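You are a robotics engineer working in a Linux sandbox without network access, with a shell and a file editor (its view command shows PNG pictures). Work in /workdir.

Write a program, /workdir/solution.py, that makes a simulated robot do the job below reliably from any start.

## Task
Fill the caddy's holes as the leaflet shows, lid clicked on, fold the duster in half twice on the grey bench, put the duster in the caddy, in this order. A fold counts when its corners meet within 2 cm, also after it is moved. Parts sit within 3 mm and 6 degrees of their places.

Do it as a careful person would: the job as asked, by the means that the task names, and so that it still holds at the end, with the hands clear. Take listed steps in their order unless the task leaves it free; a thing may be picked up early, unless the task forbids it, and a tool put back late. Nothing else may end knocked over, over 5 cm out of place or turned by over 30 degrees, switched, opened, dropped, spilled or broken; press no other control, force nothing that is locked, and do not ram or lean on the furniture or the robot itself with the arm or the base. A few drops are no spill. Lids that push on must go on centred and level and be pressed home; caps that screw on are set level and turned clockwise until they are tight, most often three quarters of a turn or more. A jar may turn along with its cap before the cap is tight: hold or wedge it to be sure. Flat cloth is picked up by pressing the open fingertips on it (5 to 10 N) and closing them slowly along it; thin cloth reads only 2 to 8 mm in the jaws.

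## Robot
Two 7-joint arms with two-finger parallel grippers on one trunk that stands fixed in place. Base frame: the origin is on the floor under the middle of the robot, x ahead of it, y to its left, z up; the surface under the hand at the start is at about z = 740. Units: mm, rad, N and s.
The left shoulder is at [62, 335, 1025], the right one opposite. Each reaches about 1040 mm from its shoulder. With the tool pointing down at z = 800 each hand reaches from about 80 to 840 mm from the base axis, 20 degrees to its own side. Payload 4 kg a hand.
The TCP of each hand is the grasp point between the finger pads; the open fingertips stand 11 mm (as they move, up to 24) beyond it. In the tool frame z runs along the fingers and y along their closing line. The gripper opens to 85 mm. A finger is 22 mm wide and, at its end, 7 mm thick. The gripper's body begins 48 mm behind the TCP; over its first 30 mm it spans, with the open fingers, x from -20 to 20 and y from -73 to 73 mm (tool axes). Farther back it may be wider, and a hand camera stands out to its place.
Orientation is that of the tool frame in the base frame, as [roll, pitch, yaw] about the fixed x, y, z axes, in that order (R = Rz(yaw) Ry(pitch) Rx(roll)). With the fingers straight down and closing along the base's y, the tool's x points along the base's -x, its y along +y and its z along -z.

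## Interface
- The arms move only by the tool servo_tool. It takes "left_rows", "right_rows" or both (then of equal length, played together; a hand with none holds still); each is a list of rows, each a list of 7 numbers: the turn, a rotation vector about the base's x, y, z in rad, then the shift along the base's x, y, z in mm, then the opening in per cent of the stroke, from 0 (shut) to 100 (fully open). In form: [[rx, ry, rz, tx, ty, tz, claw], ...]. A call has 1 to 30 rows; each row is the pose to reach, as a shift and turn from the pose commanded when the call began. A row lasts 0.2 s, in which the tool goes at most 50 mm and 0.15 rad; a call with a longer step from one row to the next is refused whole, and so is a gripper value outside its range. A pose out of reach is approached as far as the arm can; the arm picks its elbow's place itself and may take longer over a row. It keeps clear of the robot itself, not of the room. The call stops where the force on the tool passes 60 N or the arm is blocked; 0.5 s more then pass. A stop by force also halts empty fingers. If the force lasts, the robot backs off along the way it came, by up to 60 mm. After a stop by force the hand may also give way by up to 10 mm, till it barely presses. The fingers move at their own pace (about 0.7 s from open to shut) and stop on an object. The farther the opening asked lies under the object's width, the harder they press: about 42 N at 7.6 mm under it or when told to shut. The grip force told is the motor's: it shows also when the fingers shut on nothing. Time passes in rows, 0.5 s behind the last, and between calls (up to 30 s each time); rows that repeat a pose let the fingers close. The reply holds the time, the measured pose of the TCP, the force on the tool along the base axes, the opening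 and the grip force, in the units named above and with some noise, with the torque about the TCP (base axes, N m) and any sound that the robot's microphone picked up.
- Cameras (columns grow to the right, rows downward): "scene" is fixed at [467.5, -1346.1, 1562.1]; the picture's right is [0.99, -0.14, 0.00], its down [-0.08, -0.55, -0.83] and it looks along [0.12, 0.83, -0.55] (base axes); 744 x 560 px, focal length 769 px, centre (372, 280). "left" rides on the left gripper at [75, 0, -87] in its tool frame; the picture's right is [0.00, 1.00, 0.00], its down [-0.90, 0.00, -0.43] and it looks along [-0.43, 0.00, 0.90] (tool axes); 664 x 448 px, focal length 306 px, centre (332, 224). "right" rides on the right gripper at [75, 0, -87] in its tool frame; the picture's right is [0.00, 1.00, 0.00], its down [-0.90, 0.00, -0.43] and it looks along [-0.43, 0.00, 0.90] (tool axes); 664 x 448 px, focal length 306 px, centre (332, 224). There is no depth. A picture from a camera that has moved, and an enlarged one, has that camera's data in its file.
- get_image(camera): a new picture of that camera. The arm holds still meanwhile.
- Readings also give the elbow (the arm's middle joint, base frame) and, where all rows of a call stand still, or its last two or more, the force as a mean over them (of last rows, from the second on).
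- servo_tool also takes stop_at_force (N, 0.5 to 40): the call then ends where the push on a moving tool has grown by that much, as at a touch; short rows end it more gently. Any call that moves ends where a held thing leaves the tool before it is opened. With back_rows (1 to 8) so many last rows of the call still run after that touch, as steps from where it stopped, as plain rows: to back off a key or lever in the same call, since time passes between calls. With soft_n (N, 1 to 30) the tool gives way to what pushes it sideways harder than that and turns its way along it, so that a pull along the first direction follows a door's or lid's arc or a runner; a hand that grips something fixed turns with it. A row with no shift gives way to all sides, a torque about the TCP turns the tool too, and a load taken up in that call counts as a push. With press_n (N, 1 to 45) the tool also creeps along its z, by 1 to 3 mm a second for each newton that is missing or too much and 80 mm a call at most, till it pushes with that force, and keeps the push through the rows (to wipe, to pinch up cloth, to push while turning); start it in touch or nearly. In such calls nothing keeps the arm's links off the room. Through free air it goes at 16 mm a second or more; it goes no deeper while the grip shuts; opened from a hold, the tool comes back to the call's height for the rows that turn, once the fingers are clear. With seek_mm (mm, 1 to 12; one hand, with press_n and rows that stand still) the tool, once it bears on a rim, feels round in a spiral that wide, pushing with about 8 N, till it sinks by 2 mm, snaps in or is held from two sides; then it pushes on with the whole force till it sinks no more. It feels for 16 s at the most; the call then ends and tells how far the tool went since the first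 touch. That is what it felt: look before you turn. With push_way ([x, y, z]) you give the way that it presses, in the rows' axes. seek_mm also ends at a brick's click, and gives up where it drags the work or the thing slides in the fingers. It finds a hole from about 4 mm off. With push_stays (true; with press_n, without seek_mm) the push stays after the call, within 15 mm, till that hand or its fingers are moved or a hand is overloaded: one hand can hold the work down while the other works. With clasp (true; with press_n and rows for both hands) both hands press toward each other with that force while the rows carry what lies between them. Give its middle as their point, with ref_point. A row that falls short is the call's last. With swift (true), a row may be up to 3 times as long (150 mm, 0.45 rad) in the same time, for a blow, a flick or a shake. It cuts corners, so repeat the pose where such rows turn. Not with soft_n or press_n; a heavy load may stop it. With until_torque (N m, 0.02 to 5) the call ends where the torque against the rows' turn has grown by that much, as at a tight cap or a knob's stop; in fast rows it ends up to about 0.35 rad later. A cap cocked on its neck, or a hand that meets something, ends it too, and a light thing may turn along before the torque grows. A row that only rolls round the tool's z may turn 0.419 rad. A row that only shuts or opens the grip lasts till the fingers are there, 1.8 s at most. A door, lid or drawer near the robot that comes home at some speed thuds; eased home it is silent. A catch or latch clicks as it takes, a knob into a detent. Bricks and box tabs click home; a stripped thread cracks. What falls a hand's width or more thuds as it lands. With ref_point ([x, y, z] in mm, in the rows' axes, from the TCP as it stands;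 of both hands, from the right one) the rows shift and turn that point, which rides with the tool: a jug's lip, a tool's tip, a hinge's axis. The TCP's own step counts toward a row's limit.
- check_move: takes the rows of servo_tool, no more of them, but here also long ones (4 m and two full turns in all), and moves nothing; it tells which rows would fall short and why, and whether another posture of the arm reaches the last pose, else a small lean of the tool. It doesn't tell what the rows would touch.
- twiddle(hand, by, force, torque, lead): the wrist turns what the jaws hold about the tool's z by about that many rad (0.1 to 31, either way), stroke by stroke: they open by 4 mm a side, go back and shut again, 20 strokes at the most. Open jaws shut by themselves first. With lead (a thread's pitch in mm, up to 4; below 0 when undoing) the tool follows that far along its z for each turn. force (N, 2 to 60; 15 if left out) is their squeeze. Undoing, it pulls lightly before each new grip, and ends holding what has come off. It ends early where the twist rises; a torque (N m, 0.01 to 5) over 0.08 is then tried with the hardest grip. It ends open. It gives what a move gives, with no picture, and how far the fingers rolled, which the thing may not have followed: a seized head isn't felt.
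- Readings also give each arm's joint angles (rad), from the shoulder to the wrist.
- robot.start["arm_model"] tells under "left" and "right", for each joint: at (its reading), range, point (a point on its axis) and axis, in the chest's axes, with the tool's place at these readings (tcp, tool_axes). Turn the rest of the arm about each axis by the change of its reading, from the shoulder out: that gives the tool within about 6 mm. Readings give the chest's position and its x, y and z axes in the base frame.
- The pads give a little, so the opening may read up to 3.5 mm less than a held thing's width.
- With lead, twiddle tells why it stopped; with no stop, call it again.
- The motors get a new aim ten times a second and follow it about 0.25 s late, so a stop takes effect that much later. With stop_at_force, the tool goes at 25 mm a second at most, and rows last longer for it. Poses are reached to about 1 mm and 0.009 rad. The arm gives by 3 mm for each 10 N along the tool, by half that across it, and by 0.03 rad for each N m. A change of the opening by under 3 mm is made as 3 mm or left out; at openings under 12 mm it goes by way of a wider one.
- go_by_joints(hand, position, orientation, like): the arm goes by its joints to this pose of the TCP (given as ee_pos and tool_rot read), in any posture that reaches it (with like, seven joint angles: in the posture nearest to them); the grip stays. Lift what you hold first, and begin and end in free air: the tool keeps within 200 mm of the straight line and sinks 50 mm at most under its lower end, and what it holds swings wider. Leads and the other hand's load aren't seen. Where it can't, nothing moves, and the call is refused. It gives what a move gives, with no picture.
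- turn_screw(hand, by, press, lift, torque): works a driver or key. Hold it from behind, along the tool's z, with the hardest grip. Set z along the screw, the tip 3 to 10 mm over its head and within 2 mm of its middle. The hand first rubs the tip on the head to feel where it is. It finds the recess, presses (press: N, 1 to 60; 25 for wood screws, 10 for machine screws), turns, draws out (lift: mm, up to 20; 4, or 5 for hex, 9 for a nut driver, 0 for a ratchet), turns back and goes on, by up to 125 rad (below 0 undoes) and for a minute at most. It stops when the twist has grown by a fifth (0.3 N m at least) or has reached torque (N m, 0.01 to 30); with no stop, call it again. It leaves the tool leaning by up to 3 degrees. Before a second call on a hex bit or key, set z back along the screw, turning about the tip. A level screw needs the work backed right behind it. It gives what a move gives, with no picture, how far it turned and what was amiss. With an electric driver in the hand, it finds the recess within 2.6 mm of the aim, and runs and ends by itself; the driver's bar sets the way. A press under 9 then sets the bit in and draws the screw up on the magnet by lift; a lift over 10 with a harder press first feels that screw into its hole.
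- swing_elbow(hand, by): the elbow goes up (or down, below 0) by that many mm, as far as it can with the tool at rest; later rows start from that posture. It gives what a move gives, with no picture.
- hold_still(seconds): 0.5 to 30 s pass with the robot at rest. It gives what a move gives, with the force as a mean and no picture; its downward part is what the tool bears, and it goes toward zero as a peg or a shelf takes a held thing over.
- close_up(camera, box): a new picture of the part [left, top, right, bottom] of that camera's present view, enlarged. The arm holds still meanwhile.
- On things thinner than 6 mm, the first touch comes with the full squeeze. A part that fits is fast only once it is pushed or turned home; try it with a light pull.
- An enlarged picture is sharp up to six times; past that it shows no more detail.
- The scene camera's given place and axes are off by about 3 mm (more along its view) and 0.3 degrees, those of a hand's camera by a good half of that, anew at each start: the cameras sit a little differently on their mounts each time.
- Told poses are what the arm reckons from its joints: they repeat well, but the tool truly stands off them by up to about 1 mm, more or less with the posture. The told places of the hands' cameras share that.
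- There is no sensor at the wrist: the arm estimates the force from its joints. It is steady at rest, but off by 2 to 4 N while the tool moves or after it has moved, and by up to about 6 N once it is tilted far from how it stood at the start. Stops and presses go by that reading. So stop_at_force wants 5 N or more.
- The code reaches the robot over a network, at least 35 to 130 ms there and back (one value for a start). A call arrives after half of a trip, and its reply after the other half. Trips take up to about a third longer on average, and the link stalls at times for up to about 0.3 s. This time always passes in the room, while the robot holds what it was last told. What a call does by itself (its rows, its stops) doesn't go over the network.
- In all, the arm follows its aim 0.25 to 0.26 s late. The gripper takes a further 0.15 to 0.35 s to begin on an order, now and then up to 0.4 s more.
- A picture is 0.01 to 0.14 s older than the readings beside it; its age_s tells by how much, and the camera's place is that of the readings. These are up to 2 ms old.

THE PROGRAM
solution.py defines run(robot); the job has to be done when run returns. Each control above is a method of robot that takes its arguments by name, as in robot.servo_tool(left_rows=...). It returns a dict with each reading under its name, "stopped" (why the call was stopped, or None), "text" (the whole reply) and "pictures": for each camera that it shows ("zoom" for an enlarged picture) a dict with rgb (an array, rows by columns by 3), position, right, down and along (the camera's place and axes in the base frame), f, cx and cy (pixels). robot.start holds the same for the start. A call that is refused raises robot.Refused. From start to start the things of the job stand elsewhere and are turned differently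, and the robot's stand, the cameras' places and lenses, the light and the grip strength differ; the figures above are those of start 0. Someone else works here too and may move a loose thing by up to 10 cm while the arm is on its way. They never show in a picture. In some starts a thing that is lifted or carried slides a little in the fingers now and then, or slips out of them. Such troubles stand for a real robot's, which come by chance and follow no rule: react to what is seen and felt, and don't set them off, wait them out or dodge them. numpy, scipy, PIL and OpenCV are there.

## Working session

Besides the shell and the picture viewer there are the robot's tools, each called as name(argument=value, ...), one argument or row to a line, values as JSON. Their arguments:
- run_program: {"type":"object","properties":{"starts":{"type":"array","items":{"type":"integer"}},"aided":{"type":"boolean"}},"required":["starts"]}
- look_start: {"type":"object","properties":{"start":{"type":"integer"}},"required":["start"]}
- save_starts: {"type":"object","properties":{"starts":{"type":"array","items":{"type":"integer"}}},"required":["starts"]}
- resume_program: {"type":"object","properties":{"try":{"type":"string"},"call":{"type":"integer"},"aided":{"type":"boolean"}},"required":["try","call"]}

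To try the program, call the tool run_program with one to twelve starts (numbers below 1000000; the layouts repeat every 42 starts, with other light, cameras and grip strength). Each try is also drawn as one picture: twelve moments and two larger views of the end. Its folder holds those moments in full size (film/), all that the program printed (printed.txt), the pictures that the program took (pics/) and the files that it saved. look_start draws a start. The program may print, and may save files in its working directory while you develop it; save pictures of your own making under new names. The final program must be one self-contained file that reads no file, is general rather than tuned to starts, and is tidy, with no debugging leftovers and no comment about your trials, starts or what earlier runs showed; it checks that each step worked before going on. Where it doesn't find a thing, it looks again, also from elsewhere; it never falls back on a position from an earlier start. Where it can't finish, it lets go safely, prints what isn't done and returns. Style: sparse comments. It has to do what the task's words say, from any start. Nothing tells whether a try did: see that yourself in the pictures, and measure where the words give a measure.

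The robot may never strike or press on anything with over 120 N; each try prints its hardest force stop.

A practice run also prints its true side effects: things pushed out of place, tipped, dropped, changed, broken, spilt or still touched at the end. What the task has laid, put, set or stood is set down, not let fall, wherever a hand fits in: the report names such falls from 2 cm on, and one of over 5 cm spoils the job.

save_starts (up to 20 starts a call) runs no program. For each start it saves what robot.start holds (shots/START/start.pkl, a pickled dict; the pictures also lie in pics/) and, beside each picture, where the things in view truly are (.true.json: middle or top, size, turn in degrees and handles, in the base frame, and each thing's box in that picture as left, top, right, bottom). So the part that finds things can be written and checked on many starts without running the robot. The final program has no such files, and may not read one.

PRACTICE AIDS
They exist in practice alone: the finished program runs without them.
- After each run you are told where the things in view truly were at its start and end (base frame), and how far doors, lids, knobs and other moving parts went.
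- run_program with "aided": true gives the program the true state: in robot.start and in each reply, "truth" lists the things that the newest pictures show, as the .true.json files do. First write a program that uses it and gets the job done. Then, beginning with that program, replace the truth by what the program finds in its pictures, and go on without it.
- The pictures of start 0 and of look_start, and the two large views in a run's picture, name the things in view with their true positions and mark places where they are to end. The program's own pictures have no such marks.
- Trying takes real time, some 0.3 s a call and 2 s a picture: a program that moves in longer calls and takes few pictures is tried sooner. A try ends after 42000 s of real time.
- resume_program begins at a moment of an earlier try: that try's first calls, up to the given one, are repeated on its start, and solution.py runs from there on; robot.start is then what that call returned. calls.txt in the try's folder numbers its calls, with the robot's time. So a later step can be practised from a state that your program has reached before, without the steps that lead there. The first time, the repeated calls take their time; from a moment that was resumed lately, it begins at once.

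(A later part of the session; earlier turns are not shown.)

```bash
cd /workdir && cat src/h_duster.py src/i_run.py
```

```text
TRAIL = 307.0
TOP_COST = 7.0
OPENING = 62.0
MOST_EARS = 12
Pass = collections.namedtuple("Pass", "cost spots start goal")


class Duster:
    """Spreads the duster, folds it and puts it away. An edge is a frame whose yaw points off the cloth."""

    def __init__(self, place):
        self.place, self.rig, self.hands = place, place.rig, Hands(place)
        self.middle = place.heap.mean(0) if len(place.heap) else place.bench[:2] - [150, 0]
        place.heap = place.heap[:0]
        self.folds = self.scoops = self.tangles = self.setbacks = self.ears = 0
        self.tried, self.released, self.balked = [], [], []
        self.hold, self.open_way = {}, 0.0
        self.brink = Brink(self.hands)
        self.square = np.array([max(self.brink.x + 30, 290) + HALF, self.brink.wide.y, 0.0])

    def lookout(self, hand, point):
        options = []
        for back, height in itertools.product(np.arange(-120, 500, 40), (440, 380)):
            camera = at(point + [-30, 170 * SIDE[hand]], BENCH_Z + height)
            camera[:2] -= back * unit((camera - SHOULDER[hand])[:2])
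            sight = unit(at(point, BENCH_Z) - camera)
            axes = turn(np.cross(-UP, sight)) @ tool_axes(bearing(camera - SHOULDER[hand]) / 2, 0.2)
            pos = camera - axes @ CAMERA_AT
            options.append((abs(back) / 100 - height / 100 + 30 * max(strain(hand, pos, axes) - 0.7, 0), pos, axes))
        return cheapest(options)[1:]

    def seek(self):
        place = self.place
        for middle in [place.bench[:2] + [x, y] for x in (-200, 20) for y in (0, 380, -380)]:
            with contextlib.suppress(Failed):
                return Outline([place.overlook(middle)], middle)
        raise Failed("the duster was not found")

    def level(self):
        return float(self.place.ground(self.middle)) + CLOTH_Z - BENCH_Z

    def look(self):
        """The duster's outline in two wide views and in two close ones."""
        for _ in range(3):
            aim = self.middle
            self.hands.go({hand: self.lookout(hand, aim) for hand in HANDS}, STROKE)
            try:
                outline = Outline([self.place.picture(hand) for hand in HANDS], aim)
            except Failed:
                outline = self.seek()
            self.middle = outline.middle
            if outline.whole and norm(outline.middle - aim) < 70 or norm(outline.middle - aim) < 20:
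                break
        self.brink.sight_rim(outline.views)
        radius, z = np.linalg.norm(outline.points - self.middle, axis=1).max() + 15, self.level()
        close = Outline([self.rig.peer(hand, at(self.middle, z), radius) for hand in HANDS], self.middle, z)
        outline.close_views = close.views
        cnote(self, "LOOK %d area %.2f" % (self.folds, close.area / CLOTH ** 2))
        return outline, close

    def doubt(self, tip):
        return tip.doubt + 0.7 * sum(norm(tip.point - spot) < 55 for spot in self.tried)

    def passes(self, cost, first, second):
        """The ways to lay the duster out from pinches at two spots."""
        for hands, flip in ((HANDS[::-1], 0), (HANDS, math.pi)):
            start = at((first + second) / 2, wrap(bearing(second - first) - math.pi / 2 + flip))
            if abs(start[2]) < 1.9:
                yield Pass(cost + 0.1 * start[2] ** 2, dict(zip(hands, (first, second))), start, ahead(self.square, HALF - 32))

    def corner_pairs(self, outline, tips):
        """Passes that take the duster by what may be neighbouring corners."""
        for first, second in itertools.permutations(tips, 2):
            chord = norm(second.point - first.point)
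            edge = at((first.point + second.point) / 2, bearing(second.point - first.point) - math.pi / 2)
            beyond = into(edge, outline.points)[0]
            if chord < 160 or beyond.max() > 30 - beyond.min():
                continue
            skew = abs(wrap(first.outward - edge[2] + math.pi / 4)) + abs(wrap(second.outward - edge[2] - math.pi / 4))
            again = sum(any(norm(tip.point - spot) < 80 for spot in self.released[::10]) for tip in (first, second))
            cost = self.doubt(first) + self.doubt(second) + 0.4 * skew + max(0, 280 - chord) / 22 + beyond.max() / 50
            cost += 4 * (chord > CLOTH + 15) + 7 * (again == 2) + 2.5 * again * (outline.area > 0.52 * CLOTH ** 2)
            yield from self.passes(cost, corner_spot(first, edge[2]), corner_spot(second, edge[2]))

    def hem_pairs(self, outline, tips):
        """Passes that take the duster at two places of a straight stretch of its hem."""
        grips = []
        for hem in outline.hems():
            if all(norm(hem.point - spot) > 60 for spot in self.released):
                crowded = sum(max(0, 62 - norm(hem.point - tip.point)) / 25 for tip in tips)
                grips.append((self.doubt(hem) + crowded, hem, ahead(at(hem.point, hem.outward), -RIDGE) + QUARTER))
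        for tip in tips:
            thick = max(outline.spill(tip.index + 30 * side) for side in (1, -1))
            again = any(norm(tip.point - spot) < 80 for spot in self.released)
            grips.append((self.doubt(tip) + 0.2 * max(0, thick - 2.5) + 2 * again, tip, None))
        found = []
        for (doubt, first, one), (more, second, other) in itertools.permutations(grips, 2):
            corners = (one is None) + (other is None)
            if corners < 2 and outline.is_straight(first, second):
                outward = bearing(second.point - first.point) - math.pi / 2
                one, other = (corner_spot(tip, outward) if spot is None else spot for tip, spot in ((first, one), (second, other)))
                span = norm((other - one)[:2])
                if span > 70:
                    between = outline.crease(ahead(at((one + other) / 2, outward), 8), 16, span)
                    cost = doubt + more + 0.5 * between + max(0, 260 - span) / 80 + 2.5 * (corners == 0 and outline.area < 0.5 * CLOTH ** 2)
                    found += self.passes(cost, one, other)
        return sorted(found, key=lambda one: one.cost)[:24]

    def top_pairs(self, outline):
        """Passes that take the upper layer of a tangle at two smooth places."""
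        spots = [spot for spot in at(outline.middle, 0) + lattice(*[np.arange(-192, 193, 16)] * 2, np.arange(4) * math.pi / 4)
                 if all(outline.depth(out_of(spot, (0, by))) > 18 for by in (-32, 32))]
        grips = sorted(((outline.crease(spot), spot) for spot in spots), key=lambda grip: grip[0])
        grips = list({tuple(np.round(spot[:2] / 40)): (doubt, spot) for doubt, spot in grips[::-1]}.values())
        found = []
        for (doubt, one), (more, other) in itertools.combinations(grips, 2):
            span = norm((other - one)[:2])
            found += self.passes(TOP_COST + doubt + more + max(0, 240 - span) / 70, one, other) if span > 110 else []
        return sorted(found, key=lambda one: one.cost)[:12]

    def choose(self, passes, weight=0.25):
        """The cheapest of these passes that the hands can make, with its plan in place of its spots."""
        best = Pass(math.inf, None, None, None)
        for one in sorted(passes, key=lambda one: one.cost):
            if one.cost < best.cost:
                effort, plan = self.hands.plan(one.spots, {hand: moved(spot, one.start, one.goal) for hand, spot in one.spots.items()})
                balks = sum(norm(one.spots[hand][:2] - spot[:2]) < 45 for hand, spot in self.balked if hand in one.spots)
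                best = cheapest([best, one._replace(cost=one.cost + weight * effort + balks, spots=plan)])
        return best

    def take(self, chosen, slack):
        """Pinches the duster up, drawing the hands together by slack."""
        hands, plan = self.hands, chosen.spots
        if plan is None:
            raise Failed("no hand gets at the duster")
        note("PASS", "".join(h[0] for h in plan), chosen.cost, 0, [tipinfo(self.rig, s[0]) for s in plan.values()], "|", chosen.start, chosen.goal)
        self.tried = self.tried[-4:] + [spot[:2] for spot, _ in plan.values()]
        self.balked += [(hand, spot) for hand, (spot, _) in plan.items()]
        hands.go({**PARK, **hands.over(plan, 70)}, hands.opening)
        middle = np.mean([spot[:2] for spot, _ in plan.values()], 0)
        hands.pinch(plan, {hand: slack * unit(middle - spot[:2]) for hand, (spot, _) in plan.items()})
        cnote(self, "lifted")
        self.balked = []
        self.hold = {hand: moved(at(hands.tip(hand), spot[2]), chosen.start, np.zeros(3)) for hand, (spot, _) in plan.items()}

    def stops(self, frame, *steps):
        """The stops for the held edge at these distances ahead of a frame and heights."""
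        return [(height, {hand: moved(spot, np.zeros(3), ahead(frame, by)) for hand, spot in self.hold.items()}) for by, height in steps]

    def hoist(self, start, goal, top, first=1.0):
        """Lifts the held cloth clear and brings it to the goal, turning it nearer to there where room is short."""
        shares = (0, first), (0.25, 1), (0.5, 1), (0.75, 1), (1, 1)
        turns = [start + at(shift, 0) for shift in ((0, 0), (goal - start) / 2, self.square - start, goal - start)]
        self.hands.sweep([[self.stops(one + t * (goal - one), (0, share * top))[0] for t, share in shares] for one in turns])

    def trails(self, edge, span, length):
        """Lists of stops that lay the held edge down, with the hands so far apart, or else aside and closer."""
        line = self.hold["left"][:2] - self.hold["right"][:2]
        steps = (-TRAIL, length + 8), (80 - TRAIL, 0.86 * length), (-22, 45), (0, 32)
        for width, back, aside in itertools.product((span, min(span, 260), min(span, 200)), (0, 45), (0, 40, -40)):
            wider = turn(edge[2] * UP) @ at((width - norm(line)) / 2 * unit(line), 0)
            yield [(height, {hand: spot + SIDE[hand] * wider for hand, spot in spots.items()})
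                   for height, spots in self.stops(edge + [-back, aside, 0], *steps)]

    def lay_out(self, outline, known=()):
        """Takes the duster up with both hands where that promises most, and spreads it."""
        self.hands.opening = OPENING
        self.tangles = self.tangles + 1 if outline.area < 0.42 * CLOTH ** 2 else 0
        tips = outline.tips()
        chosen = self.choose(self.corner_pairs(outline, known))
        if chosen.spots is None:
            chosen = self.choose([*self.corner_pairs(outline, tips), *self.hem_pairs(outline, tips), *self.top_pairs(outline)])
            dev_passes(self, outline, chosen)
        if chosen.cost > 18 or self.tangles % 6 == 5 and chosen.cost > 8:
            return self.fetch(tips)
        self.take(chosen, 6)
        length = CLOTH - OPENING - 8 + np.interp(chosen.cost, (4, 8), (0, 60))
        self.spread(at((chosen.start[:2] + self.middle) / 2, chosen.start[2]), chosen.goal, length, 380)

    def spread(self, start, goal, length, widest):
        """Hangs the held duster, takes up the slack between the hands and trails it onto the bench."""
        hands, span, self.released = self.hands, self.hands.span(), []
        with contextlib.suppress(Slipped):
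            self.hoist(start, ahead(goal, -TRAIL), length + 35, 0.6)
            span = hands.stretch(widest)
        note("span", span)
        cnote(self, "hanging")
        with contextlib.suppress(Slipped):
            hands.sweep(self.trails(goal, span, length), 100)
        self.set_down(goal)

    def set_down(self, edge):
        ends = [self.hands.tip(hand)[:2] for hand in self.hold]
        self.middle, self.tried, self.released = self.square[:2], [], np.linspace(ends[0], ends[-1], 11)
        self.hands.release(self.hold, way(edge[2]), 10)

    def single_passes(self, tips):
        for tip, hand, edge, side in itertools.product(tips, HANDS, (-1, 1), (-1, 1)):
            swing = wrap(self.square[2] + side * math.pi / 2 - tip.outward)
            goal = ahead(at(self.square, tip.outward + swing), HALF - 10)
            cost = self.doubt(tip) + 0.1 * swing ** 2 + max(0, 50 - self.place.room_on_bench(ahead(goal, -380))) / 40
            yield Pass(cost, {hand: corner_spot(tip, tip.outward + edge)}, at(tip.point - 42 * way(tip.outward), tip.outward), goal)

    def fetch(self, tips):
        """Lifts the duster by one of these corners and trails it to where both hands get at it."""
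        self.hands.opening = OPENING
        chosen = self.choose(self.single_passes(tips))
        self.take(chosen, 0)
        self.hoist(at((chosen.start[:2] + self.middle) / 2, chosen.start[2]), ahead(chosen.goal, -330), 415)
        self.hands.sweep([self.stops(chosen.goal, (-320, 340), (-22, 45), (0, 32))], 100)
        self.set_down(chosen.goal)

    def near_corners(self, outline):
        """The corners of an edge that lies straight and flat along the bench's front, if there is one."""
        for left, right in itertools.permutations(outline.tips(), 2):
            line = left.point - right.point
            skew = abs(wrap(left.outward - bearing(line) - math.pi / 4)) + abs(wrap(right.outward - bearing(line) - 3 * math.pi / 4))
            if abs(wrap(bearing(line) - math.pi / 2)) < 0.35 and -34 < norm(line) - CLOTH < 11 and skew < 0.6:
                note("near edge", norm(line), left.doubt, right.doubt, skew, tipinfo(self.rig, left.point), tipinfo(self.rig, right.point))
                if max(left.doubt, right.doubt) < 2.2 and norm((left.point + right.point) / 2 - ahead(self.square, -HALF)[:2]) < 120:
                    return {"left": left.point, "right": right.point}
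        return None

    def near_ears(self, outline):
        """The turned-in corners at the near edge, if the duster lies open."""
        left, right = (outline.points[np.argmax(outline.points @ [-1, SIDE[hand]])] for hand in HANDS)
        edge, length = at((left + right) / 2, bearing(left - right) + math.pi / 2), norm(left - right)
        lies_open = outline.area > 0.55 * CLOTH ** 2 and -55 < length - CLOTH < 11 and abs(outline.depth(edge)) < 25
        return list(outline.dog_ears(corners_of(edge, length))) if lies_open and self.ears <= MOST_EARS else []

    def open_out(self, wide, close):
        """Folds the duster if it lies ready for that, or else frees a corner of it or lays it out anew."""
        near, ears = self.near_corners(wide) if self.scoops < 3 else None, self.near_ears(close)
        self.scoops, self.ears = self.scoops + 1 if near and not ears else 0, self.ears + bool(ears)
        if ears and self.ears % 3 and ears[0][0] > self.brink.x + 15:
            dev_say("N")
            self.hands.nip(ahead(ears[0], 4 * (self.ears % 3) - 13) + QUARTER)
        elif self.scoops:
            self.fold(near)
        else:
            self.lay_out(wide)

    def side_edges(self):
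        """Places for the open edge of the doubled duster that leave one end of it to the bench's front, with their costs."""
        brink = self.brink
        for back, aside, yaw, side, flip in itertools.product((15, 60), (-60, 0, 60, 120), (-0.25, 0, 0.25), (1, -1), (1, -1)):
            strip = ahead(np.array([brink.x + back + 100 * abs(yaw), brink.narrow.y + aside, yaw]), HALF)
            edge = ahead(strip + [0, 0, side * math.pi / 2], HALF / 2)
            held = at(edge, yaw + flip * side * math.pi / 2)
            room = self.place.room_on_bench(out_of(edge, lattice(np.linspace(-HALF, 65, 4), np.linspace(-HALF, HALF, 5)))).min()
            cost = back / 200 + abs(aside) / 200 + 3 * abs(yaw) + (max(0, 14 - room) / 14) ** 2
            for height, spots in self.stops(held, (55 * flip, CLOTH - 6), (-190 * flip, 180), (0, 20)) if cost < 4 else ():
                poses = {hand: carrying(hand, spot, height) for hand, spot in spots.items()}
                cost += sum(effort / 2 + max(0, 10 - self.place.clearance(posed_arm(hand, *pose, 26))) / 4 for hand, (effort, pose) in poses.items())
            yield cost + 9 * (room < -14), edge, held, flip

    def fold(self, corners):
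        """Hangs the duster by its near corners, trails the lower half onto the bench and lays the held corners on the others."""
        hands, brink = self.hands, self.brink
        brink.face_to_face()
        self.middle, self.released = np.array([brink.x + 130, brink.wide.y]), []
        brink.take_edge(corners, 200)
        start = at((hands.tip("left") + hands.tip("right")) / 2, 0)
        self.hold = {hand: np.array([0, hands.span() / 2, -math.pi / 2]) * SIDE[hand] for hand in HANDS}
        edge, held, flip = cheapest(self.side_edges())[1:]
        note("X fold", edge, flip)
        self.hoist(ahead(start, 60), ahead(held, 55 * flip), CLOTH + 19)
        cnote(self, "hang")
        steps = (55, CLOTH - 6), (25, CLOTH - 56), (-130, 200), (-182, 180), (-170, 132)
        hands.sweep([self.stops(held, *[(by * flip, height) for by, height in steps])], 90)
        self.middle, forward = ahead(edge, -HALF / 2)[:2], way(edge[2])
        cnote(self, "trailed")
        ends, ears = [], []
        for hand, corner in zip(HANDS[::-flip], corners_of(edge, CLOTH)):
            outline = brink.sight(hand, corner, CLOTH_Z, 90)
            ends.append(outline.corner(corner, 60))
            ears += outline.dog_ears([corner])
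        note("far", *ends, norm(ends[1] - ends[0]))
        if ears and self.ears <= MOST_EARS:
            dev_say("EAR")
            self.ears += 3 - self.ears % 3
            return self.spread(ahead(held, -170 * flip), ahead(self.square, HALF + 10), CLOTH - DEPTH, hands.span())
        held = at(np.mean(ends, 0), held[2] + wrap(bearing(ends[1] - ends[0]) - math.pi / 2 - edge[2]))
        steps = (-105, 108), (-55, 58), (-DEPTH - 3, 9)
        hands.sweep([self.stops(held, *[(by * flip, height) for by, height in steps])], 70, -0.3 * forward)
        self.folds, self.open_way, self.ears = 1, edge[2], 0
        dev_held(hands)
        hands.release(HANDS, forward, DEPTH)

    def fold_again(self, corners, length):
        open_side = nearer_hand(way(self.open_way))
        with self.brink.side_by_side():
            self.middle = np.array([self.brink.x + 110, self.brink.narrow.y])
            self.brink.take_edge(corners, length, OTHER[open_side])
            self.brink.lay_on(length, open_side)
            self.folds, self.open_way = 2, SIDE[open_side] * math.pi / 4

    def tray_routes(self, stands):
        """Ways to trail the hanging packet over a wall into the tray, as (cost, stand, direction, poses)."""
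        tray = out_of(self.place.caddy, TRAY_MIDDLE)
        steps = [(-190, 270, 0), (-190, 228, 0), (-140, 200, 0), (-60, 125, -0.1), (35, 50, -0.3), (102 - CORNER_DEPTH, 18, -0.4)]
        for stand, quarter, face in itertools.product(stands, (0.5, 1.5, 2.5, 3.5), (0, math.pi)):
            cost, hand, _, slant = stand
            upright = turn(face * UP) @ leaning(-SIDE[hand] * math.pi / 2, (0, slant))
            yaw, poses = self.place.caddy[2] + quarter * math.pi / 2, []
            for forward, height, wanted in steps:
                tip, options = at(tray + forward * way(yaw), CADDY_FLOOR + height), []
                for tilt in np.arange(-0.5, 0.51, 0.1):
                    axes = turn(yaw * UP) @ rolled(upright, tilt)
                    pos = tip - fingertip(2) * axes[:, 2]
                    effort = max(strain(hand, pos + at(more * way(yaw), more), axes) for more in (0, 35))
                    options.append((abs(tilt - wanted) + 2 * effort ** 6, pos, axes))
                more, *pose = cheapest(options)
                cost += more / 2 + max(0, 12 - self.place.clearance(posed_arm(hand, *pose, 26))) / 3
                poses.append(tuple(pose))
            hem = out_of(at(tray, yaw), lattice((-210,), (-80, 0, 80), (TRAY_TOP + 10, TRAY_TOP + 150)))
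            cost += max(0, 15 - self.place.leaflet_distance(hem).min()) / 5
            yield cost + 4.5 * (face == 0) + 3 * (quarter < 2), stand, way(yaw), poses

    def stow(self, corner):
        """Takes the folded duster by its open corner and lays it in the tray."""
        place, brink, rig = self.place, self.brink, self.rig
        place.seek_caddy()
        stand, direction, poses = cheapest(self.tray_routes([cheapest(brink.corner_stands(hand)) for hand in HANDS]))[1:]
        hand, y, slant = stand[1:]
        note("X stow", hand, slant, direction, poses[0][1][:2, 1] @ direction, y, stand[0], wrap(bearing(direction) - place.caddy[2]))
        brink.present(corner, y)
        self.middle, self.open_way = np.array([brink.x + 80, y]), math.pi
        cnote(self, "drawn")
        brink.take_corner(hand, y, slant)
        self.folds = 0
        cnote(self, "hang")
        zoom_scene(rig, self.hands.tip(hand) - 90 * UP, 130)
        below = (self.hands.tip(hand) + lattice((0,), (-50, 0, 50), (-170, -110, -50)) - rig.pos(hand)) @ rig.axes(hand)
        for _ in range(3):
            place.travel(hand, *poses[0], load=np.c_[below, np.full(len(below), 25)])
            planned = place.caddy
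            if not place.find_caddy([place.picture(hand)]):
                place.find_caddy([place.picture("scene")])
            if norm((place.caddy - planned)[:2]) < 6:
                break
            direction, poses = cheapest(self.tray_routes([stand]))[2:]
        self.middle = out_of(place.caddy, TRAY_MIDDLE)
        rig.follow({hand: poses[1:]}, speed=70)
        zoom_scene(rig, at(self.middle, 760), 130)
        self.hands.release([hand], direction, CORNER_DEPTH - 10, 10)
        self.folds, self.open_way = 2, bearing(direction)
        place.unwind(hand)

    def corners_meet(self, corner):
        """Looks closely, and twice if in doubt, whether the layers' corners lie together."""
        z, aim, gaps = self.level(), ahead(corner, -17), []
        for slant in (0.55, 0.25):
            with contextlib.suppress(Failed):
                self.place.overlook(aim, 230, slant=-slant * way(corner[2]))
            gaps.append(corner_gap(self.rig.peer(nearer_hand(aim), at(aim, z), 55), corner, z))
            dev_gap(self, corner, z, gaps[-1])
            if np.mean(gaps) < 19:
                return True
        return False

    def is_neat(self, outline, size, corners):
        """Whether the duster has the shape that its folds should give it, with its corners together."""
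        if self.folds == 0 or np.abs(size - 1.025 * np.array([CLOTH / self.folds, HALF])).max() > 9.5:
            return False
        return outline.area > 0.915 * size.prod() and all(map(self.corners_meet, corners))

    def unfold(self, outline, loose, in_tray):
        """Opens the duster again by its top layer, pinching well inside the loose corners."""
        inner = [Tip(ahead(corner, -28)[:2], corner[2], 1.0, 0) for corner in loose if self.folds and outline.depth(ahead(corner, -50)) > 10]
        self.folds, self.tried, self.released = 0, self.tried if self.folds == 0 else [], []
        if in_tray or len(inner) == len(loose) == 1:
            self.fetch(inner + [tip._replace(doubt=tip.doubt + 2) for tip in outline.tips()])
        else:
            self.lay_out(outline, inner)

    def advance(self):
        """Looks at the duster and takes it one step on, or back if the last one went wrong; tells whether it is put away."""
        wide, close = self.look()
        frame, size = close.box(0.0)
        in_tray = self.place.ground(frame) != BENCH_Z
        corners = [at(out_of(frame, size / 2 * signs), frame[2] + bearing(signs)) for signs in lattice((-1, 1), (-1, 1))]
        loose = sorted(corners, key=lambda corner: abs(wrap(corner[2] - self.open_way)))[:3 - self.folds]
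        dev_neat(self, close, frame, size)
        if self.folds == 0 and not in_tray:
            self.open_out(wide, close)
        elif self.setbacks > 4 or not self.is_neat(close, size, loose):
            note("NOT NEAT")
            self.unfold(wide, loose, in_tray)
        elif self.folds == 1:
            near = corners_of(ahead(frame + [0, 0, math.pi], size[0] / 2), size[1])
            self.fold_again({hand: close.corner(corner, 60) for hand, corner in zip(HANDS, near)}, size[0])
        elif not in_tray:
            self.stow(at(close.corner(loose[0], 40), loose[0][2]))
        else:
            return True
        return False

    def put_away(self):
        for _ in range(100):
            try:
                if self.advance():
                    return
                self.setbacks = 0
            except Failed as trouble:
                print(f"{trouble}; trying again")
                dev_trouble(self, trouble)
                self.setbacks += 1
                self.hands.let_go(self.square[:2])
        raise Failed("the duster could not be folded and put away")
def stand_clear(place):
    """Sets down what the hands still hold and parks them."""
    rig = place.rig
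    for hand in HANDS:
        with contextlib.suppress(Failed):
            if rig.width(hand) > rig.claw[hand] + 4:
                rig.move(hand, at(rig.pos(hand), BENCH_Z + 20), speed=25, stop_at_force=8)
                rig.jaws({hand: min(rig.width(hand) + 12, STROKE)}, 3)
                rig.shift(hand, 90 * UP)
            place.park(hand)


def run(robot):
    place = Workplace(Rig(robot))
    filler, duster_is_away = Filler(place), False
    try:
        place.find_parts(place.survey())
        filler.fill()
        stand_clear(place)
        dev_filled(place)
        Duster(place).put_away()
        duster_is_away = True
        filler.fill()
    except Failed as trouble:
        print(f"Stopping: {trouble}.")
    finally:
        stand_clear(place)
    for name in PARTS:
        if name not in filler.fitted:
            print(f"Not done: the {name} is not in its place.")
    if not duster_is_away:
        print("Not done: the duster does not lie folded twice in the caddy.")
```

```bash
cd /workdir && cat src/e_outline.py src/g_brink.py
```

```text
CLOTH = 312.0
HALF = CLOTH / 2
CLOTH_Z = BENCH_Z + 1.5
RIDGE = 39.0
Tip = collections.namedtuple("Tip", "point outward doubt index")


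def contrasts(view, pixels, fine, wide):
    """How much the light changes from pixel to pixel of a grid, across and along the lines that it shows."""
    gx, gy = np.gradient(cv2.GaussianBlur(sample(view.log[..., 1], pixels), (0, 0), fine))
    xx, xy, yy = (cv2.GaussianBlur(product, (0, 0), wide) for product in (gx * gx, gx * gy, gy * gy))
    return [np.sqrt(np.maximum(xx + yy + sign * np.hypot(xx - yy, 2 * xy), 0) / 2) for sign in (1, -1)]


def corner_gap(view, corner, z):
    """How far apart the corners of the layers lie that a close view shows round a corner (x, y, outward)."""
    steps = np.arange(-30, 60, 0.25)
    pixels = view.project(out_of(corner + [0, 0, 0.75 * math.pi], lattice(steps, steps, [z]))).reshape(len(steps), -1, 2)
    cloth = cv2.GaussianBlur(sample(view.yellow().astype(np.float32), pixels), (0, 0), 2) > 0.5
    if cloth.mean() < 0.1:
        return math.inf
    strong, weak = contrasts(view, pixels, 0.7, 3)
    marks = ndimage.label(strong - weak > 1.5 * np.median(weak[cloth]) + 0.0005)[0]
    hems = (marks > 0) & (np.bincount(marks.ravel())[marks] > 20)
    fields = ndimage.label(ndimage.distance_transform_edt(cloth & ~hems) > 12)[0]
    top = steps[np.argwhere(fields == np.bincount(fields[fields > 0], minlength=1).argmax())]
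    points, fullness = steps[np.argwhere(cloth)], cv2.GaussianBlur(cloth.astype(np.float32), (0, 0), 9)[cloth]
    foremost, *beside = [np.argmin(points @ way(angle)) for angle in (0.785, 0.25, 1.32)]
    tips = np.array([top[top.sum(1).argmin()] - 4, points[foremost]] + [points[i] for i in beside if fullness[i] < 0.41])
    return np.linalg.norm(tips[:, None] - tips, axis=2).max()


class Outline:
    """The duster's outline on the bench: anticlockwise points 2 mm apart round what all views show as yellow."""

    def __init__(self, views, middle, z=CLOTH_Z, least=3000):
        steps = np.arange(-380, 380.0)
        places = at(middle, z) + np.dstack([*np.meshgrid(steps, steps), np.zeros((len(steps),) * 2)])
        pixels = [view.project(places).astype(np.float32) for view in views]
        seen = np.array([cv2.remap(view.open, p, None, cv2.INTER_LINEAR) > 0.99 for view, p in zip(views, pixels)])
        self.masks = [view.yellow().astype(np.float32) for view in views]
        yellow = np.array([cv2.remap(mask, p, None, cv2.INTER_LINEAR) for mask, p in zip(self.masks, pixels)])
        cover = cv2.GaussianBlur(np.where(seen, yellow, 1).min(0) * seen.any(0), (0, 0), 1.5) > 0.5
        contours = cv2.findContours(cover.astype(np.uint8), cv2.RETR_EXTERNAL, cv2.CHAIN_APPROX_NONE)[0]
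        if not contours or max(map(cv2.contourArea, contours)) < least:
            raise Failed("the duster is not in sight")
        columns, rows = max(contours, key=cv2.contourArea)[::-1, 0].T
        self.views = self.close_views = views
        self.whole = ndimage.minimum_filter(seen.any(0), 9, mode="constant")[rows, columns].all()
        rough = ndimage.gaussian_filter1d(places[rows, columns, :2], 1.5, axis=0, mode="wrap")
        run = np.r_[0, np.cumsum(np.linalg.norm(np.diff(rough, axis=0), axis=1))]
        self.points = np.stack([np.interp(np.arange(0, run[-1], 2), run, axis) for axis in rough.T], 1)
        moments = cv2.moments(self.points.astype(np.float32))
        self.area = moments["m00"]
        self.middle = np.array([moments["m10"], moments["m01"]]) / self.area

    def arm(self, index, first, last):
        """A point, the direction and the roughness of the stretch from first to last millimetre after a point."""
        some = self.points.take(index + np.arange(first // 2, last // 2, np.sign(last - first)), 0, mode="wrap")
        _, spread, directions = np.linalg.svd(some - some.mean(0), full_matrices=False)
        return some.mean(0), directions[0] * np.sign(directions[0] @ (some[-1] - some[0])), spread[1] / math.sqrt(len(some))

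    def spill(self, index):
        """How far the views show the cloth beyond the outline round a point: little where its edge lies on the bench."""
        near = self.points.take(index + np.arange(-30, 31), 0, mode="wrap")
        fringe = near[:, None] - across(np.gradient(near, axis=0).T).T[:, None] * np.arange(0.5, 8, 0.5)[:, None]
        fringe = np.dstack([fringe, np.full(fringe.shape[:2], CLOTH_Z)])
        return sum(sample(mask, view.project(fringe)).sum(1).mean() for mask, view in zip(self.masks, self.views))

    def crease(self, frame, length=36, width=62):
        """0 where the cloth is smooth round a place, up to 2 where a fold or an edge runs there."""
        steps = [np.arange(-size / 2, size / 2, 0.5) for size in (length, width)]
        places = out_of(frame, lattice(*steps, [CLOTH_Z])).reshape(len(steps[0]), -1, 3)
        found = [contrasts(view, view.project(places), 1.4, 4) for view in self.close_views]
        return np.interp(np.mean([np.sqrt(strong ** 2 - weak ** 2).max() for strong, weak in found]), (0.008, 0.02, 0.06), (0, 1.3, 2))

    def tip(self, index):
        """A point of the outline, with the doubt that it is a flat corner: about 1 for a sure one, 3 for an even chance."""
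        point, angles = self.points[index], []
        for reach in (100, 44):
            (_, back, rough), (_, ahead, rougher) = self.arm(index, -4, -reach), self.arm(index, 4, reach)
            angles.append(((bearing(back) - bearing(ahead)) % (2 * math.pi), max(rough, rougher)))
        (wide, roughness), (angle, _) = angles
        outward = bearing(-back - ahead)
        fan = [at(point - r * way(outward + a * angle), CLOTH_Z) for r in range(14, 60, 4) for a in np.linspace(-0.35, 0.35, 7)]
        doubt = 0.8 * abs(wide - math.pi / 2) + 0.3 * abs(angle - math.pi / 2) + 0.2 * roughness
        shading = np.mean([sample(cv2.GaussianBlur(view.tones[..., 2], (0, 0), 1.2), view.project(fan)).std() for view in self.views])
        return Tip(point, outward, doubt + 0.25 * self.spill(index) + 9 * min(shading, 0.2), index)

    def hems(self):
        """Points on straight stretches of the outline, with the doubt that they are on a flat single edge."""
        for index in range(0, len(self.points), 8):
            if self.arm(index, -44, 44)[2] < 2.5:
                point, along, roughness = self.arm(index, -30, 30)
                outward = bearing(along) - math.pi / 2
                crease = self.crease(at(point - RIDGE * way(outward), bearing(along)))
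                yield Tip(point, outward, 0.6 + 0.3 * roughness + 0.25 * self.spill(index) + crease, index)

    def is_straight(self, first, second):
        """Whether the outline runs straight from one of its points on to another."""
        between = np.roll(self.points, -first.index, 0)[:(second.index - first.index) % len(self.points)] - first.point
        chord = second.point - first.point
        return len(between) < 0.56 * norm(chord) and np.abs(between @ across(unit(chord))).max(initial=0) < 4 + norm(chord) / 22

    def depth(self, point):
        return cv2.pointPolygonTest(self.points.astype(np.float32), tuple(map(float, point[:2])), True)

    def tips(self):
        before, after = (np.roll(self.points, k, 0) - self.points for k in (9, -9))
        angles = (np.arctan2(*before.T[::-1]) - np.arctan2(*after.T[::-1])) % (2 * math.pi)
        return [self.tip(i) for i in np.flatnonzero((angles < 2.5) & (angles == ndimage.minimum_filter1d(angles, 21, mode="wrap")))]

    def corner(self, near, within):
        """The point that stands out most round a corner of about this place and direction."""
        close = np.linalg.norm(self.points - near[:2], axis=1) < within + 25
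        point = self.points[np.argmax(np.where(close, self.points @ way(near[2]), -math.inf))]
        if norm(point - near[:2]) > within:
            raise Failed("the duster's corner is not where it should be")
        return point

    def dog_ears(self, corners):
        """The middles of the blunt ends of those corners whose tips are turned in."""
        for near in corners:
            corner = at(self.corner(near, 60), near[2])
            along, side = into(corner, self.points)
            side = side[(np.abs(along) < 9) & (np.abs(side) < 45)]
            note("breadth", np.ptp(side))
            if np.ptp(side) > 31:
                yield at(out_of(corner, (0, (side.min() + side.max()) / 2)), corner[2])

    def box(self, yaw):
        """The frame, turned nearly by yaw, and the size of the tightest rectangle."""
        yaw += wrap(math.radians(cv2.minAreaRect(self.points.astype(np.float32))[2]) - yaw, math.pi / 2)
        local = np.array(into(np.array([0, 0, yaw]), self.points))
        note("box", np.ptp(local, axis=1), self.area / np.ptp(local, axis=1).prod())
        return at(out_of(np.array([0, 0, yaw]), (local.min(1) + local.max(1)) / 2), yaw), np.ptp(local, axis=1)
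PLATE_EDGE = 160.0
INSET = 14.0
OVERHANG = 16.0
DEPTH = 16.0
CORNER_OVERHANG = 26.0
CORNER_DEPTH = 26.0
QUARTER = np.array([0, 0, math.pi / 2])
FORWARD = np.array([1.0, 0.0])
Lane = collections.namedtuple("Lane", "cost y width tilt upright")


def rolled(axes, angle):
    """A tool orientation with its fingertips swung away from the robot."""
    return turn([0, -angle, 0]) @ axes


class Brink:
    """Work at the bench's front edge, where a finger gets under all layers of the cloth that stands out over it.

    A step is the forward shift and the height of the nearer fingertip from a hand's point, and the hand's tilt.
    """

    def __init__(self, hands):
        self.hands, self.place, self.rig = hands, hands.place, hands.rig
        bench = self.place.bench
        self.x = bench[0] - BENCH_HALF[0] + bench[1] * bench[2]
        self.upright, self.points, self.insets, self.misses = {}, {}, {}, 0
        self.wide, self.narrow = (cheapest(self.lanes(width)) for width in (CLOTH, HALF))
        self.lane = self.narrow

    def sight_rim(self, views):
        """Takes the edge's exact place from the light rim along it."""
        xs, found = self.place.bench[0] - BENCH_HALF[0] + np.arange(-14, 20, 0.25), []
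        for view in views:
            pixels = view.project(lattice(xs, np.arange(-200, 260, 10), [BENCH_Z]).reshape(len(xs), -1, 3))
            tones = sample(view.tones, pixels)[:, (sample(view.open, pixels) > 0.9).all(0)]
            if tones.shape[1] > 15:
                light = np.median(tones[..., 0] + tones[..., 2], 1)
                ridge = light[12:-12] - np.maximum(light[:-24], light[24:])
                found += [xs[12 + ridge.argmax()] - 3.5] * bool(ridge.max() > 0.08)
        if len(found) == len(views):
            self.x = np.mean(found)

    def pose(self, hand, step, width=2.0):
        forward, height, tilt = step
        if self.x < PLATE_EDGE + 85:  # the knuckle has to stay above the robot's plate
            floor = 35 * self.upright[hand][1, 2] ** 2 - 43.5
            tilt = min(tilt, max(0.4, (height - floor) / 50)) if width == STROKE else tilt
            height = max(height, floor + 50 * tilt)
        axes = rolled(self.upright[hand], tilt)
        tip = at(self.points[hand] + forward * FORWARD, BENCH_Z + height)
        return tip + width / 2 * rolled(np.eye(3), tilt)[:, 0] - fingertip(width) * axes[:, 2], axes

    def effort(self, hand, point, upright, step):
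        """The cost of a step for a hand that stands so at this point, and the balls that it fills."""
        self.points, self.upright = {hand: np.array(point)}, {hand: upright}
        pose = self.pose(hand, step)
        worst, balls = strain(hand, *pose), placed(hand_balls(70), *pose)
        return 50 * worst if worst > 1.1 else worst ** 4 + max(0, 15 - self.place.clearance(balls)) / 4, balls

    def lanes(self, width):
        """The places along the edge where both hands can take cloth of this width; cameras face inward where they fit."""
        for y, tilt in itertools.product(np.arange(-160, 241, 20), (0.5, 0.45, 0.4, 0.35)):
            room = self.place.room_on_bench(lattice(np.linspace(40, CLOTH - 10, 7), np.linspace(-width, width, 5) / 2) + [self.x, y]).min()
            cost = 12 * (0.5 - tilt) + abs(y) / 300 + (max(0, (35 if width == HALF else 15) - room) / 18) ** 2
            options = {hand: [] for hand in HANDS}
            for hand, wrist in itertools.product(HANDS, np.arange(-176, 600, 12)) if cost < 6 else ():
                tip = y + (width / 2 - INSET) * SIDE[hand]
                if abs(tip - wrist * SIDE[hand]) < 200:
                    slant = math.asin((tip - wrist * SIDE[hand]) / (WRIST_TO_TCP + fingertip(2)))
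                    upright = leaning(SIDE[hand] * math.copysign(math.pi / 2, 200 - width), (0, slant))
                    effort, balls = self.effort(hand, (self.x, tip), upright, (-7, 5, tilt))
                    options[hand] += [(effort + abs(slant) + 5 * slant ** 2, upright, balls)] * bool(effort < 4)
            for left, right in sorted(itertools.product(*options.values()), key=lambda pair: pair[0][0] + pair[1][0]):
                if gap(left[2], right[2]) > (14 if width == CLOTH else -5):
                    yield Lane(cost + left[0] + right[0], y, width, tilt, {"left": left[1], "right": right[1]})
                    break

    def splayed(self, span):
        """The upright stances in which the hands keep off each other with their fingertips so far apart."""
        return {hand: turn([-SIDE[hand] * max(0, 126 - span) / 500, 0, 0]) @ axes for hand, axes in self.lane.upright.items()}

    def pair_up(self, span=None):
        span = span or self.lane.width - 2 * INSET
        self.upright = self.splayed(span)
        self.points = {hand: np.array([self.x, self.lane.y + span / 2 * SIDE[hand]]) for hand in HANDS}

    def go(self, *steps, width=0.0, speed=70):
        routes = {hand: [self.pose(hand, step, max(width, 2)) for step in steps] for hand in self.points}
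        self.rig.reach(routes, dict.fromkeys(routes, width), speed)

    def easy(self, forward, height, tilt):
        """The step with the tilt nearest to this one that the arms reach with ease."""
        def cost(step):
            return abs(step[2] - tilt) + 2 * max(strain(hand, *self.pose(hand, step)) for hand in self.points) ** 6
        return min(((forward, height, other) for other in np.arange(-0.6, 0.61, 0.05)), key=cost)

    def face_to_face(self):
        """Brings the hands over the wide lane with their elbows out."""
        self.lane = self.wide
        self.pair_up()
        step = self.easy(40, 110, 0.2)
        self.hands.go({hand: (self.pose(hand, step)[0], tool_axes(-SIDE[hand])) for hand in HANDS}, 4)
        self.go(step, width=4, speed=185)
        for hand in HANDS:
            self.rig.unwind(hand, *self.pose(hand, step), plain_posture(hand, *self.pose(hand, step), 0.45))

    @contextlib.contextmanager
    def side_by_side(self):
        """Has the hands over the narrow lane with their wrists bent backward, which lets them tilt both ways there."""
        rig, self.lane = self.rig, self.narrow
        apart = {hand: (at((430, 230 * SIDE[hand]), 960), leaning(SIDE[hand] * math.pi / 2, 0.15 * FORWARD)) for hand in HANDS}
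        self.hands.go({hand: (pos, tool_axes(0.0)) for hand, (pos, _) in apart.items()}, 4)
        try:
            for hand, pose in apart.items():
                rig.unwind(hand, *pose, backhand_posture(hand, *pose, np.interp(self.x, (265, 365), (0.8, 0.55))))
            self.pair_up()
            self.go(self.easy(40, 110, 0.2), width=4, speed=185)
            yield
        finally:
            if rig.claw["left"] == 0:
                with contextlib.suppress(Failed):
                    self.pair_up()
                    self.go(self.easy(60, 120, 0.2), self.easy(200, 30, 0))
                rig.jaws(dict.fromkeys(HANDS, 40), 3)
            rig.follow({hand: [(at(rig.pos(hand), max(rig.pos(hand)[2], 860)), None), pose] for hand, pose in apart.items()})
            for (hand, (pos, _)), more in itertools.product(apart.items(), (0, 60, 120)):
                if rig.joints(hand)[5] < 0:
                    with contextlib.suppress(Failed):
                        rig.unwind(hand, pos + [more, more * SIDE[hand], more], tool_axes(0.0))

    def draw(self, corners, inset, overhang, stretch=0.0):
        """Slides the cloth with the shut fingertips until these corners of it stand out over the edge."""
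        rig, line = self.rig, corners["left"] - corners["right"]
        start = np.array([*np.mean(list(corners.values()), 0), wrap(bearing(line) - math.pi / 2), norm(line)])
        goal = np.array([self.x - overhang, self.lane.y, 0, np.clip(self.lane.width - 4, norm(line), norm(line) + stretch)])

        def poses(frame, height):
            spin, reach = turn(frame[2] * UP), frame[3] / 2 - 16
            return {hand: tip_pose(at(out_of(frame, (inset, reach * SIDE[hand])), BENCH_Z + height), spin @ rolled(axes, 0.15))
                    for hand, axes in self.splayed(2 * reach).items()}
        rig.reach({hand: [(at(rig.pos(hand), max(rig.pos(hand)[2], pos[2])), None), (pos, axes)]
                   for hand, (pos, axes) in poses(start, 45).items()}, dict.fromkeys(HANDS, 4))
        for height, speed in ((12, 80), (4, 14)):
            rig.follow({hand: [pose] for hand, pose in poses(start, height).items()}, speed=speed)
        rig.jaws(dict.fromkeys(HANDS, 4), **PRESS)
        sunk = {hand: rig.pos(hand)[2] - pos[2] for hand, (pos, _) in poses(start, 4).items()}
        rows = [poses(start + t * (goal - start), 4) for t in [*eased(3 + int(norm((goal - start) * [1, 1, 250, 1]) / 9)), 1]]
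        rig.play({hand: [(row[hand][0] + sunk[hand] * UP, row[hand][1], 4) for row in rows] for hand in HANDS}, **PRESS)
        self.hands.lift(HANDS, 40)

    def sight(self, hand, point, z, radius=70):
        return Outline([self.rig.peer(hand, at(point, z), radius)], point[:2], z, 300)

    def scoop(self, depth, path, tilt):
        """Raises the overhanging edge at the hands' points with the nearer fingers and shuts the others on it.

        The path gives the heights and the forward shifts of the place on the pads, so deep in the jaws, that meets the edge.
        """
        droop, rise = -path[0][0], path[0][-1]
        width = min(STROKE, (depth + droop + 4) / math.sin(tilt))
        forward, low = depth * math.sin(tilt), -depth * math.cos(tilt)
        self.go((forward - 22, 25, tilt), (forward - 14, low - droop / 2, tilt), (forward - 2, low - droop, tilt), width=width)
        rows = [((forward + np.interp(h, *path), low + h, tilt), width, width) for h in np.linspace(-droop, rise, 12)]
        (forward, height, _), count = rows[-1][0], int(width / 3.3)
        for row in range(count + 3):
            asked, now = np.interp((row + 1, row - 0.5), (0, count), (width, 0))
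            rows.append(((forward + max(0, 5 - now / 2), height + max(0, 3 - now / 4), tilt), max(now, 2), asked))
        for some in (rows[:12], rows[12:]):
            self.rig.play({hand: [(*self.pose(hand, step, now), asked) for step, now, asked in some] for hand in self.points})
        if max(map(self.rig.width, self.points)) > 8:
            self.rig.jaws(dict.fromkeys(self.points, 0), 4)
        note("scooped", list(map(self.rig.width, self.points)))
        if not all(0.5 < self.rig.width(hand) < 8 for hand in self.points):
            self.misses += 1
            self.go((forward + 6, height, tilt), width=30)
            self.go((-14, height - 10, tilt), (-20, height + 30, tilt), width=width)
            raise Failed("the duster's edge did not come into the jaws")
        self.misses = 0

    def overhang(self, outline, y):
        """The outermost point of the cloth in the way of a finger at y."""
        return np.array([outline.points[np.abs(outline.points[:, 1] - y) < 9, 0].min(initial=self.x + 30), y])

    def end_corners(self, x):
        return dict(zip(HANDS, corners_of(np.array([x, self.lane.y, math.pi]), self.lane.width - 4)))

    def draw_back(self, inset, overhang=OVERHANG):
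        """Slides overhanging cloth back onto the bench, pressing so far in from its edge."""
        self.draw({hand: corner[:2] for hand, corner in self.end_corners(self.x - overhang).items()}, inset, -35)

    def take_edge(self, corners, length, fold_side=None):
        """Draws two corners of the cloth out over the edge and takes them by their faces, keeping off the bulge of a fold."""
        self.insets = {hand: (40.0 if hand == fold_side else INSET + 2) + 5 * (self.misses % 3) for hand in HANDS}
        overhang = OVERHANG + (0, 5, 2)[self.misses % 3]
        try:
            for _ in range(2):
                self.draw(corners, 50 if fold_side else 36, overhang, 35)
                cnote(self, "drawn")
                self.pair_up()
                self.go((-35, 25, self.lane.tilt), width=70, speed=120)
                for hand, corner in self.end_corners(self.x - overhang).items():
                    outline = self.sight(hand, corner, CLOTH_Z)
                    corners[hand] = outline.corner(corner, 40)
                    self.points[hand] = self.overhang(outline, corners[hand][1] - self.insets[hand] * SIDE[hand])
                note("near", self.x, *self.points.values())
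                if all(x < self.x - 9 for x, _ in self.points.values()) and norm(corners["left"] - corners["right"]) > self.lane.width - 16:
                    break
            else:
                raise Failed("the duster does not stand out flat over the edge")
            self.points = {hand: np.array([min(x, self.x - 11), y]) for hand, (x, y) in self.points.items()}
            span = self.points["left"][1] - self.points["right"][1]
            self.upright = self.splayed(span)
            self.scoop(DEPTH, ((-14, 0, 14, 18), (-2, 0, 1, 4)), self.lane.tilt)
        except Failed:
            self.draw_back(length - 60)
            raise
        self.pair_up(span)
        self.go((-5, 80, 0.3), (-20, 180, 0.05), (30, 155, 0), speed=90)
        self.hands.check_hold(HANDS)
        cnote(self, "high")

    def lay_on(self, length, leader):
        """Lays the held end of a strip on its other end, the leading hand's corner most exactly."""
        span, far = self.points["left"][1] - self.points["right"][1], np.array([self.x + length - 140, self.lane.y, 0])
        corners = {hand: self.sight(hand, corner, CLOTH_Z, 90).corner(corner, 55) for hand, corner in zip(HANDS[::-1], corners_of(far, HALF))}
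        note("far", *corners.values())
        side = corners[leader][1] - self.insets[leader] * SIDE[leader]
        self.points = {hand: np.array([corners[hand][0] - DEPTH - 11, side + (hand != leader) * span * SIDE[hand]]) for hand in HANDS}
        tilt = self.easy(25, 40, -0.6)[2]
        self.go(self.easy(-65, 110, -0.3), (-20, 55, tilt), (0, 20, tilt))
        dev_held(self.hands)
        self.hands.release(HANDS, FORWARD, DEPTH)

    def corner_stands(self, hand):
        """Where along the edge and how slanted a hand can take the corner of a packet, as (cost, hand, y, slant)."""
        for y, slant in lattice(self.narrow.y + np.arange(-160, 161, 20), np.arange(-4, 5) / 10):
            room = self.place.room_on_bench(lattice(self.x + np.array([135, 180]), [y])).min()
            effort = self.effort(hand, (self.x, y), leaning(-SIDE[hand] * math.pi / 2, (0, slant)), (10, 32, 0.5))[0]
            yield 2 * effort + 8 * abs(slant) + abs(y - self.narrow.y) / 200 + max(0, 130 - room) / 8, hand, y, slant

    def present(self, corner, y):
        """Turns the packet under the open fingertips until this corner of it stands out over the edge."""
        rig, hands = self.rig, self.hands
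        start = ahead(corner, -92)
        goal = np.array([self.x - CORNER_OVERHANG + 92, y, start[2] + wrap(math.pi - start[2])])
        (hand, (_, axes)), = hands.alight(start + QUARTER, goal + QUARTER, STROKE, 4).items()
        offset, turned = rig.pos(hand) - at(start, 0), goal + [45, 0, 0]
        rows = [start + t * (turned - start) for t in eased(30)] + [turned + t * (goal - turned) for t in [*eased(8), 1]]
        spins = [turn((row[2] - start[2]) * UP) for row in rows]
        rig.play({hand: [(at(row, 0) + spin @ offset, spin @ axes, STROKE) for row, spin in zip(rows, spins)]}, **PRESS)
        hands.lift([hand], 120)

    def take_corner(self, hand, y, slant):
        """Takes the overhanging corner of the packet, all layers of it, and lifts it until the packet hangs."""
        self.upright = {hand: leaning(-SIDE[hand] * math.pi / 2, (0, slant))}
        self.points = {hand: np.array([self.x - CORNER_OVERHANG, y])}
        high = self.pose(hand, (30, 150, 0.5), STROKE)
        self.place.park(OTHER[hand])
        self.rig.unwind(hand, *high, plain_posture(hand, *high, 0.3))
        self.go((-15, 35, 0.5), width=STROKE, speed=120)
        outline = self.sight(hand, self.points[hand] + 20 * FORWARD, CLOTH_Z + 1, 90)
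        near = outline.points[np.linalg.norm(outline.points - self.points[hand], axis=1) < 60]
        if abs(near[:, 0].min(initial=self.x) - self.x + CORNER_OVERHANG) > 12:
            raise Failed("the duster does not stand out over the edge")
        self.points[hand] = np.array([near[:, 0].min(), ((near @ [-1, 1]).max() - (near @ [-1, -1]).max()) / 2])
        note("corner", self.x, self.points[hand])
        self.scoop(CORNER_DEPTH, ((-16, 0, 20, 36), (-2, 0, 2, 9)), 0.5)
        dev_held(self.hands)
        self.points[hand][0] = self.x
        self.go((15, 80, 0.3), self.easy(70, 170, 0.1), self.easy(110, 270, 0), speed=90)
        self.hands.check_hold([hand])
```

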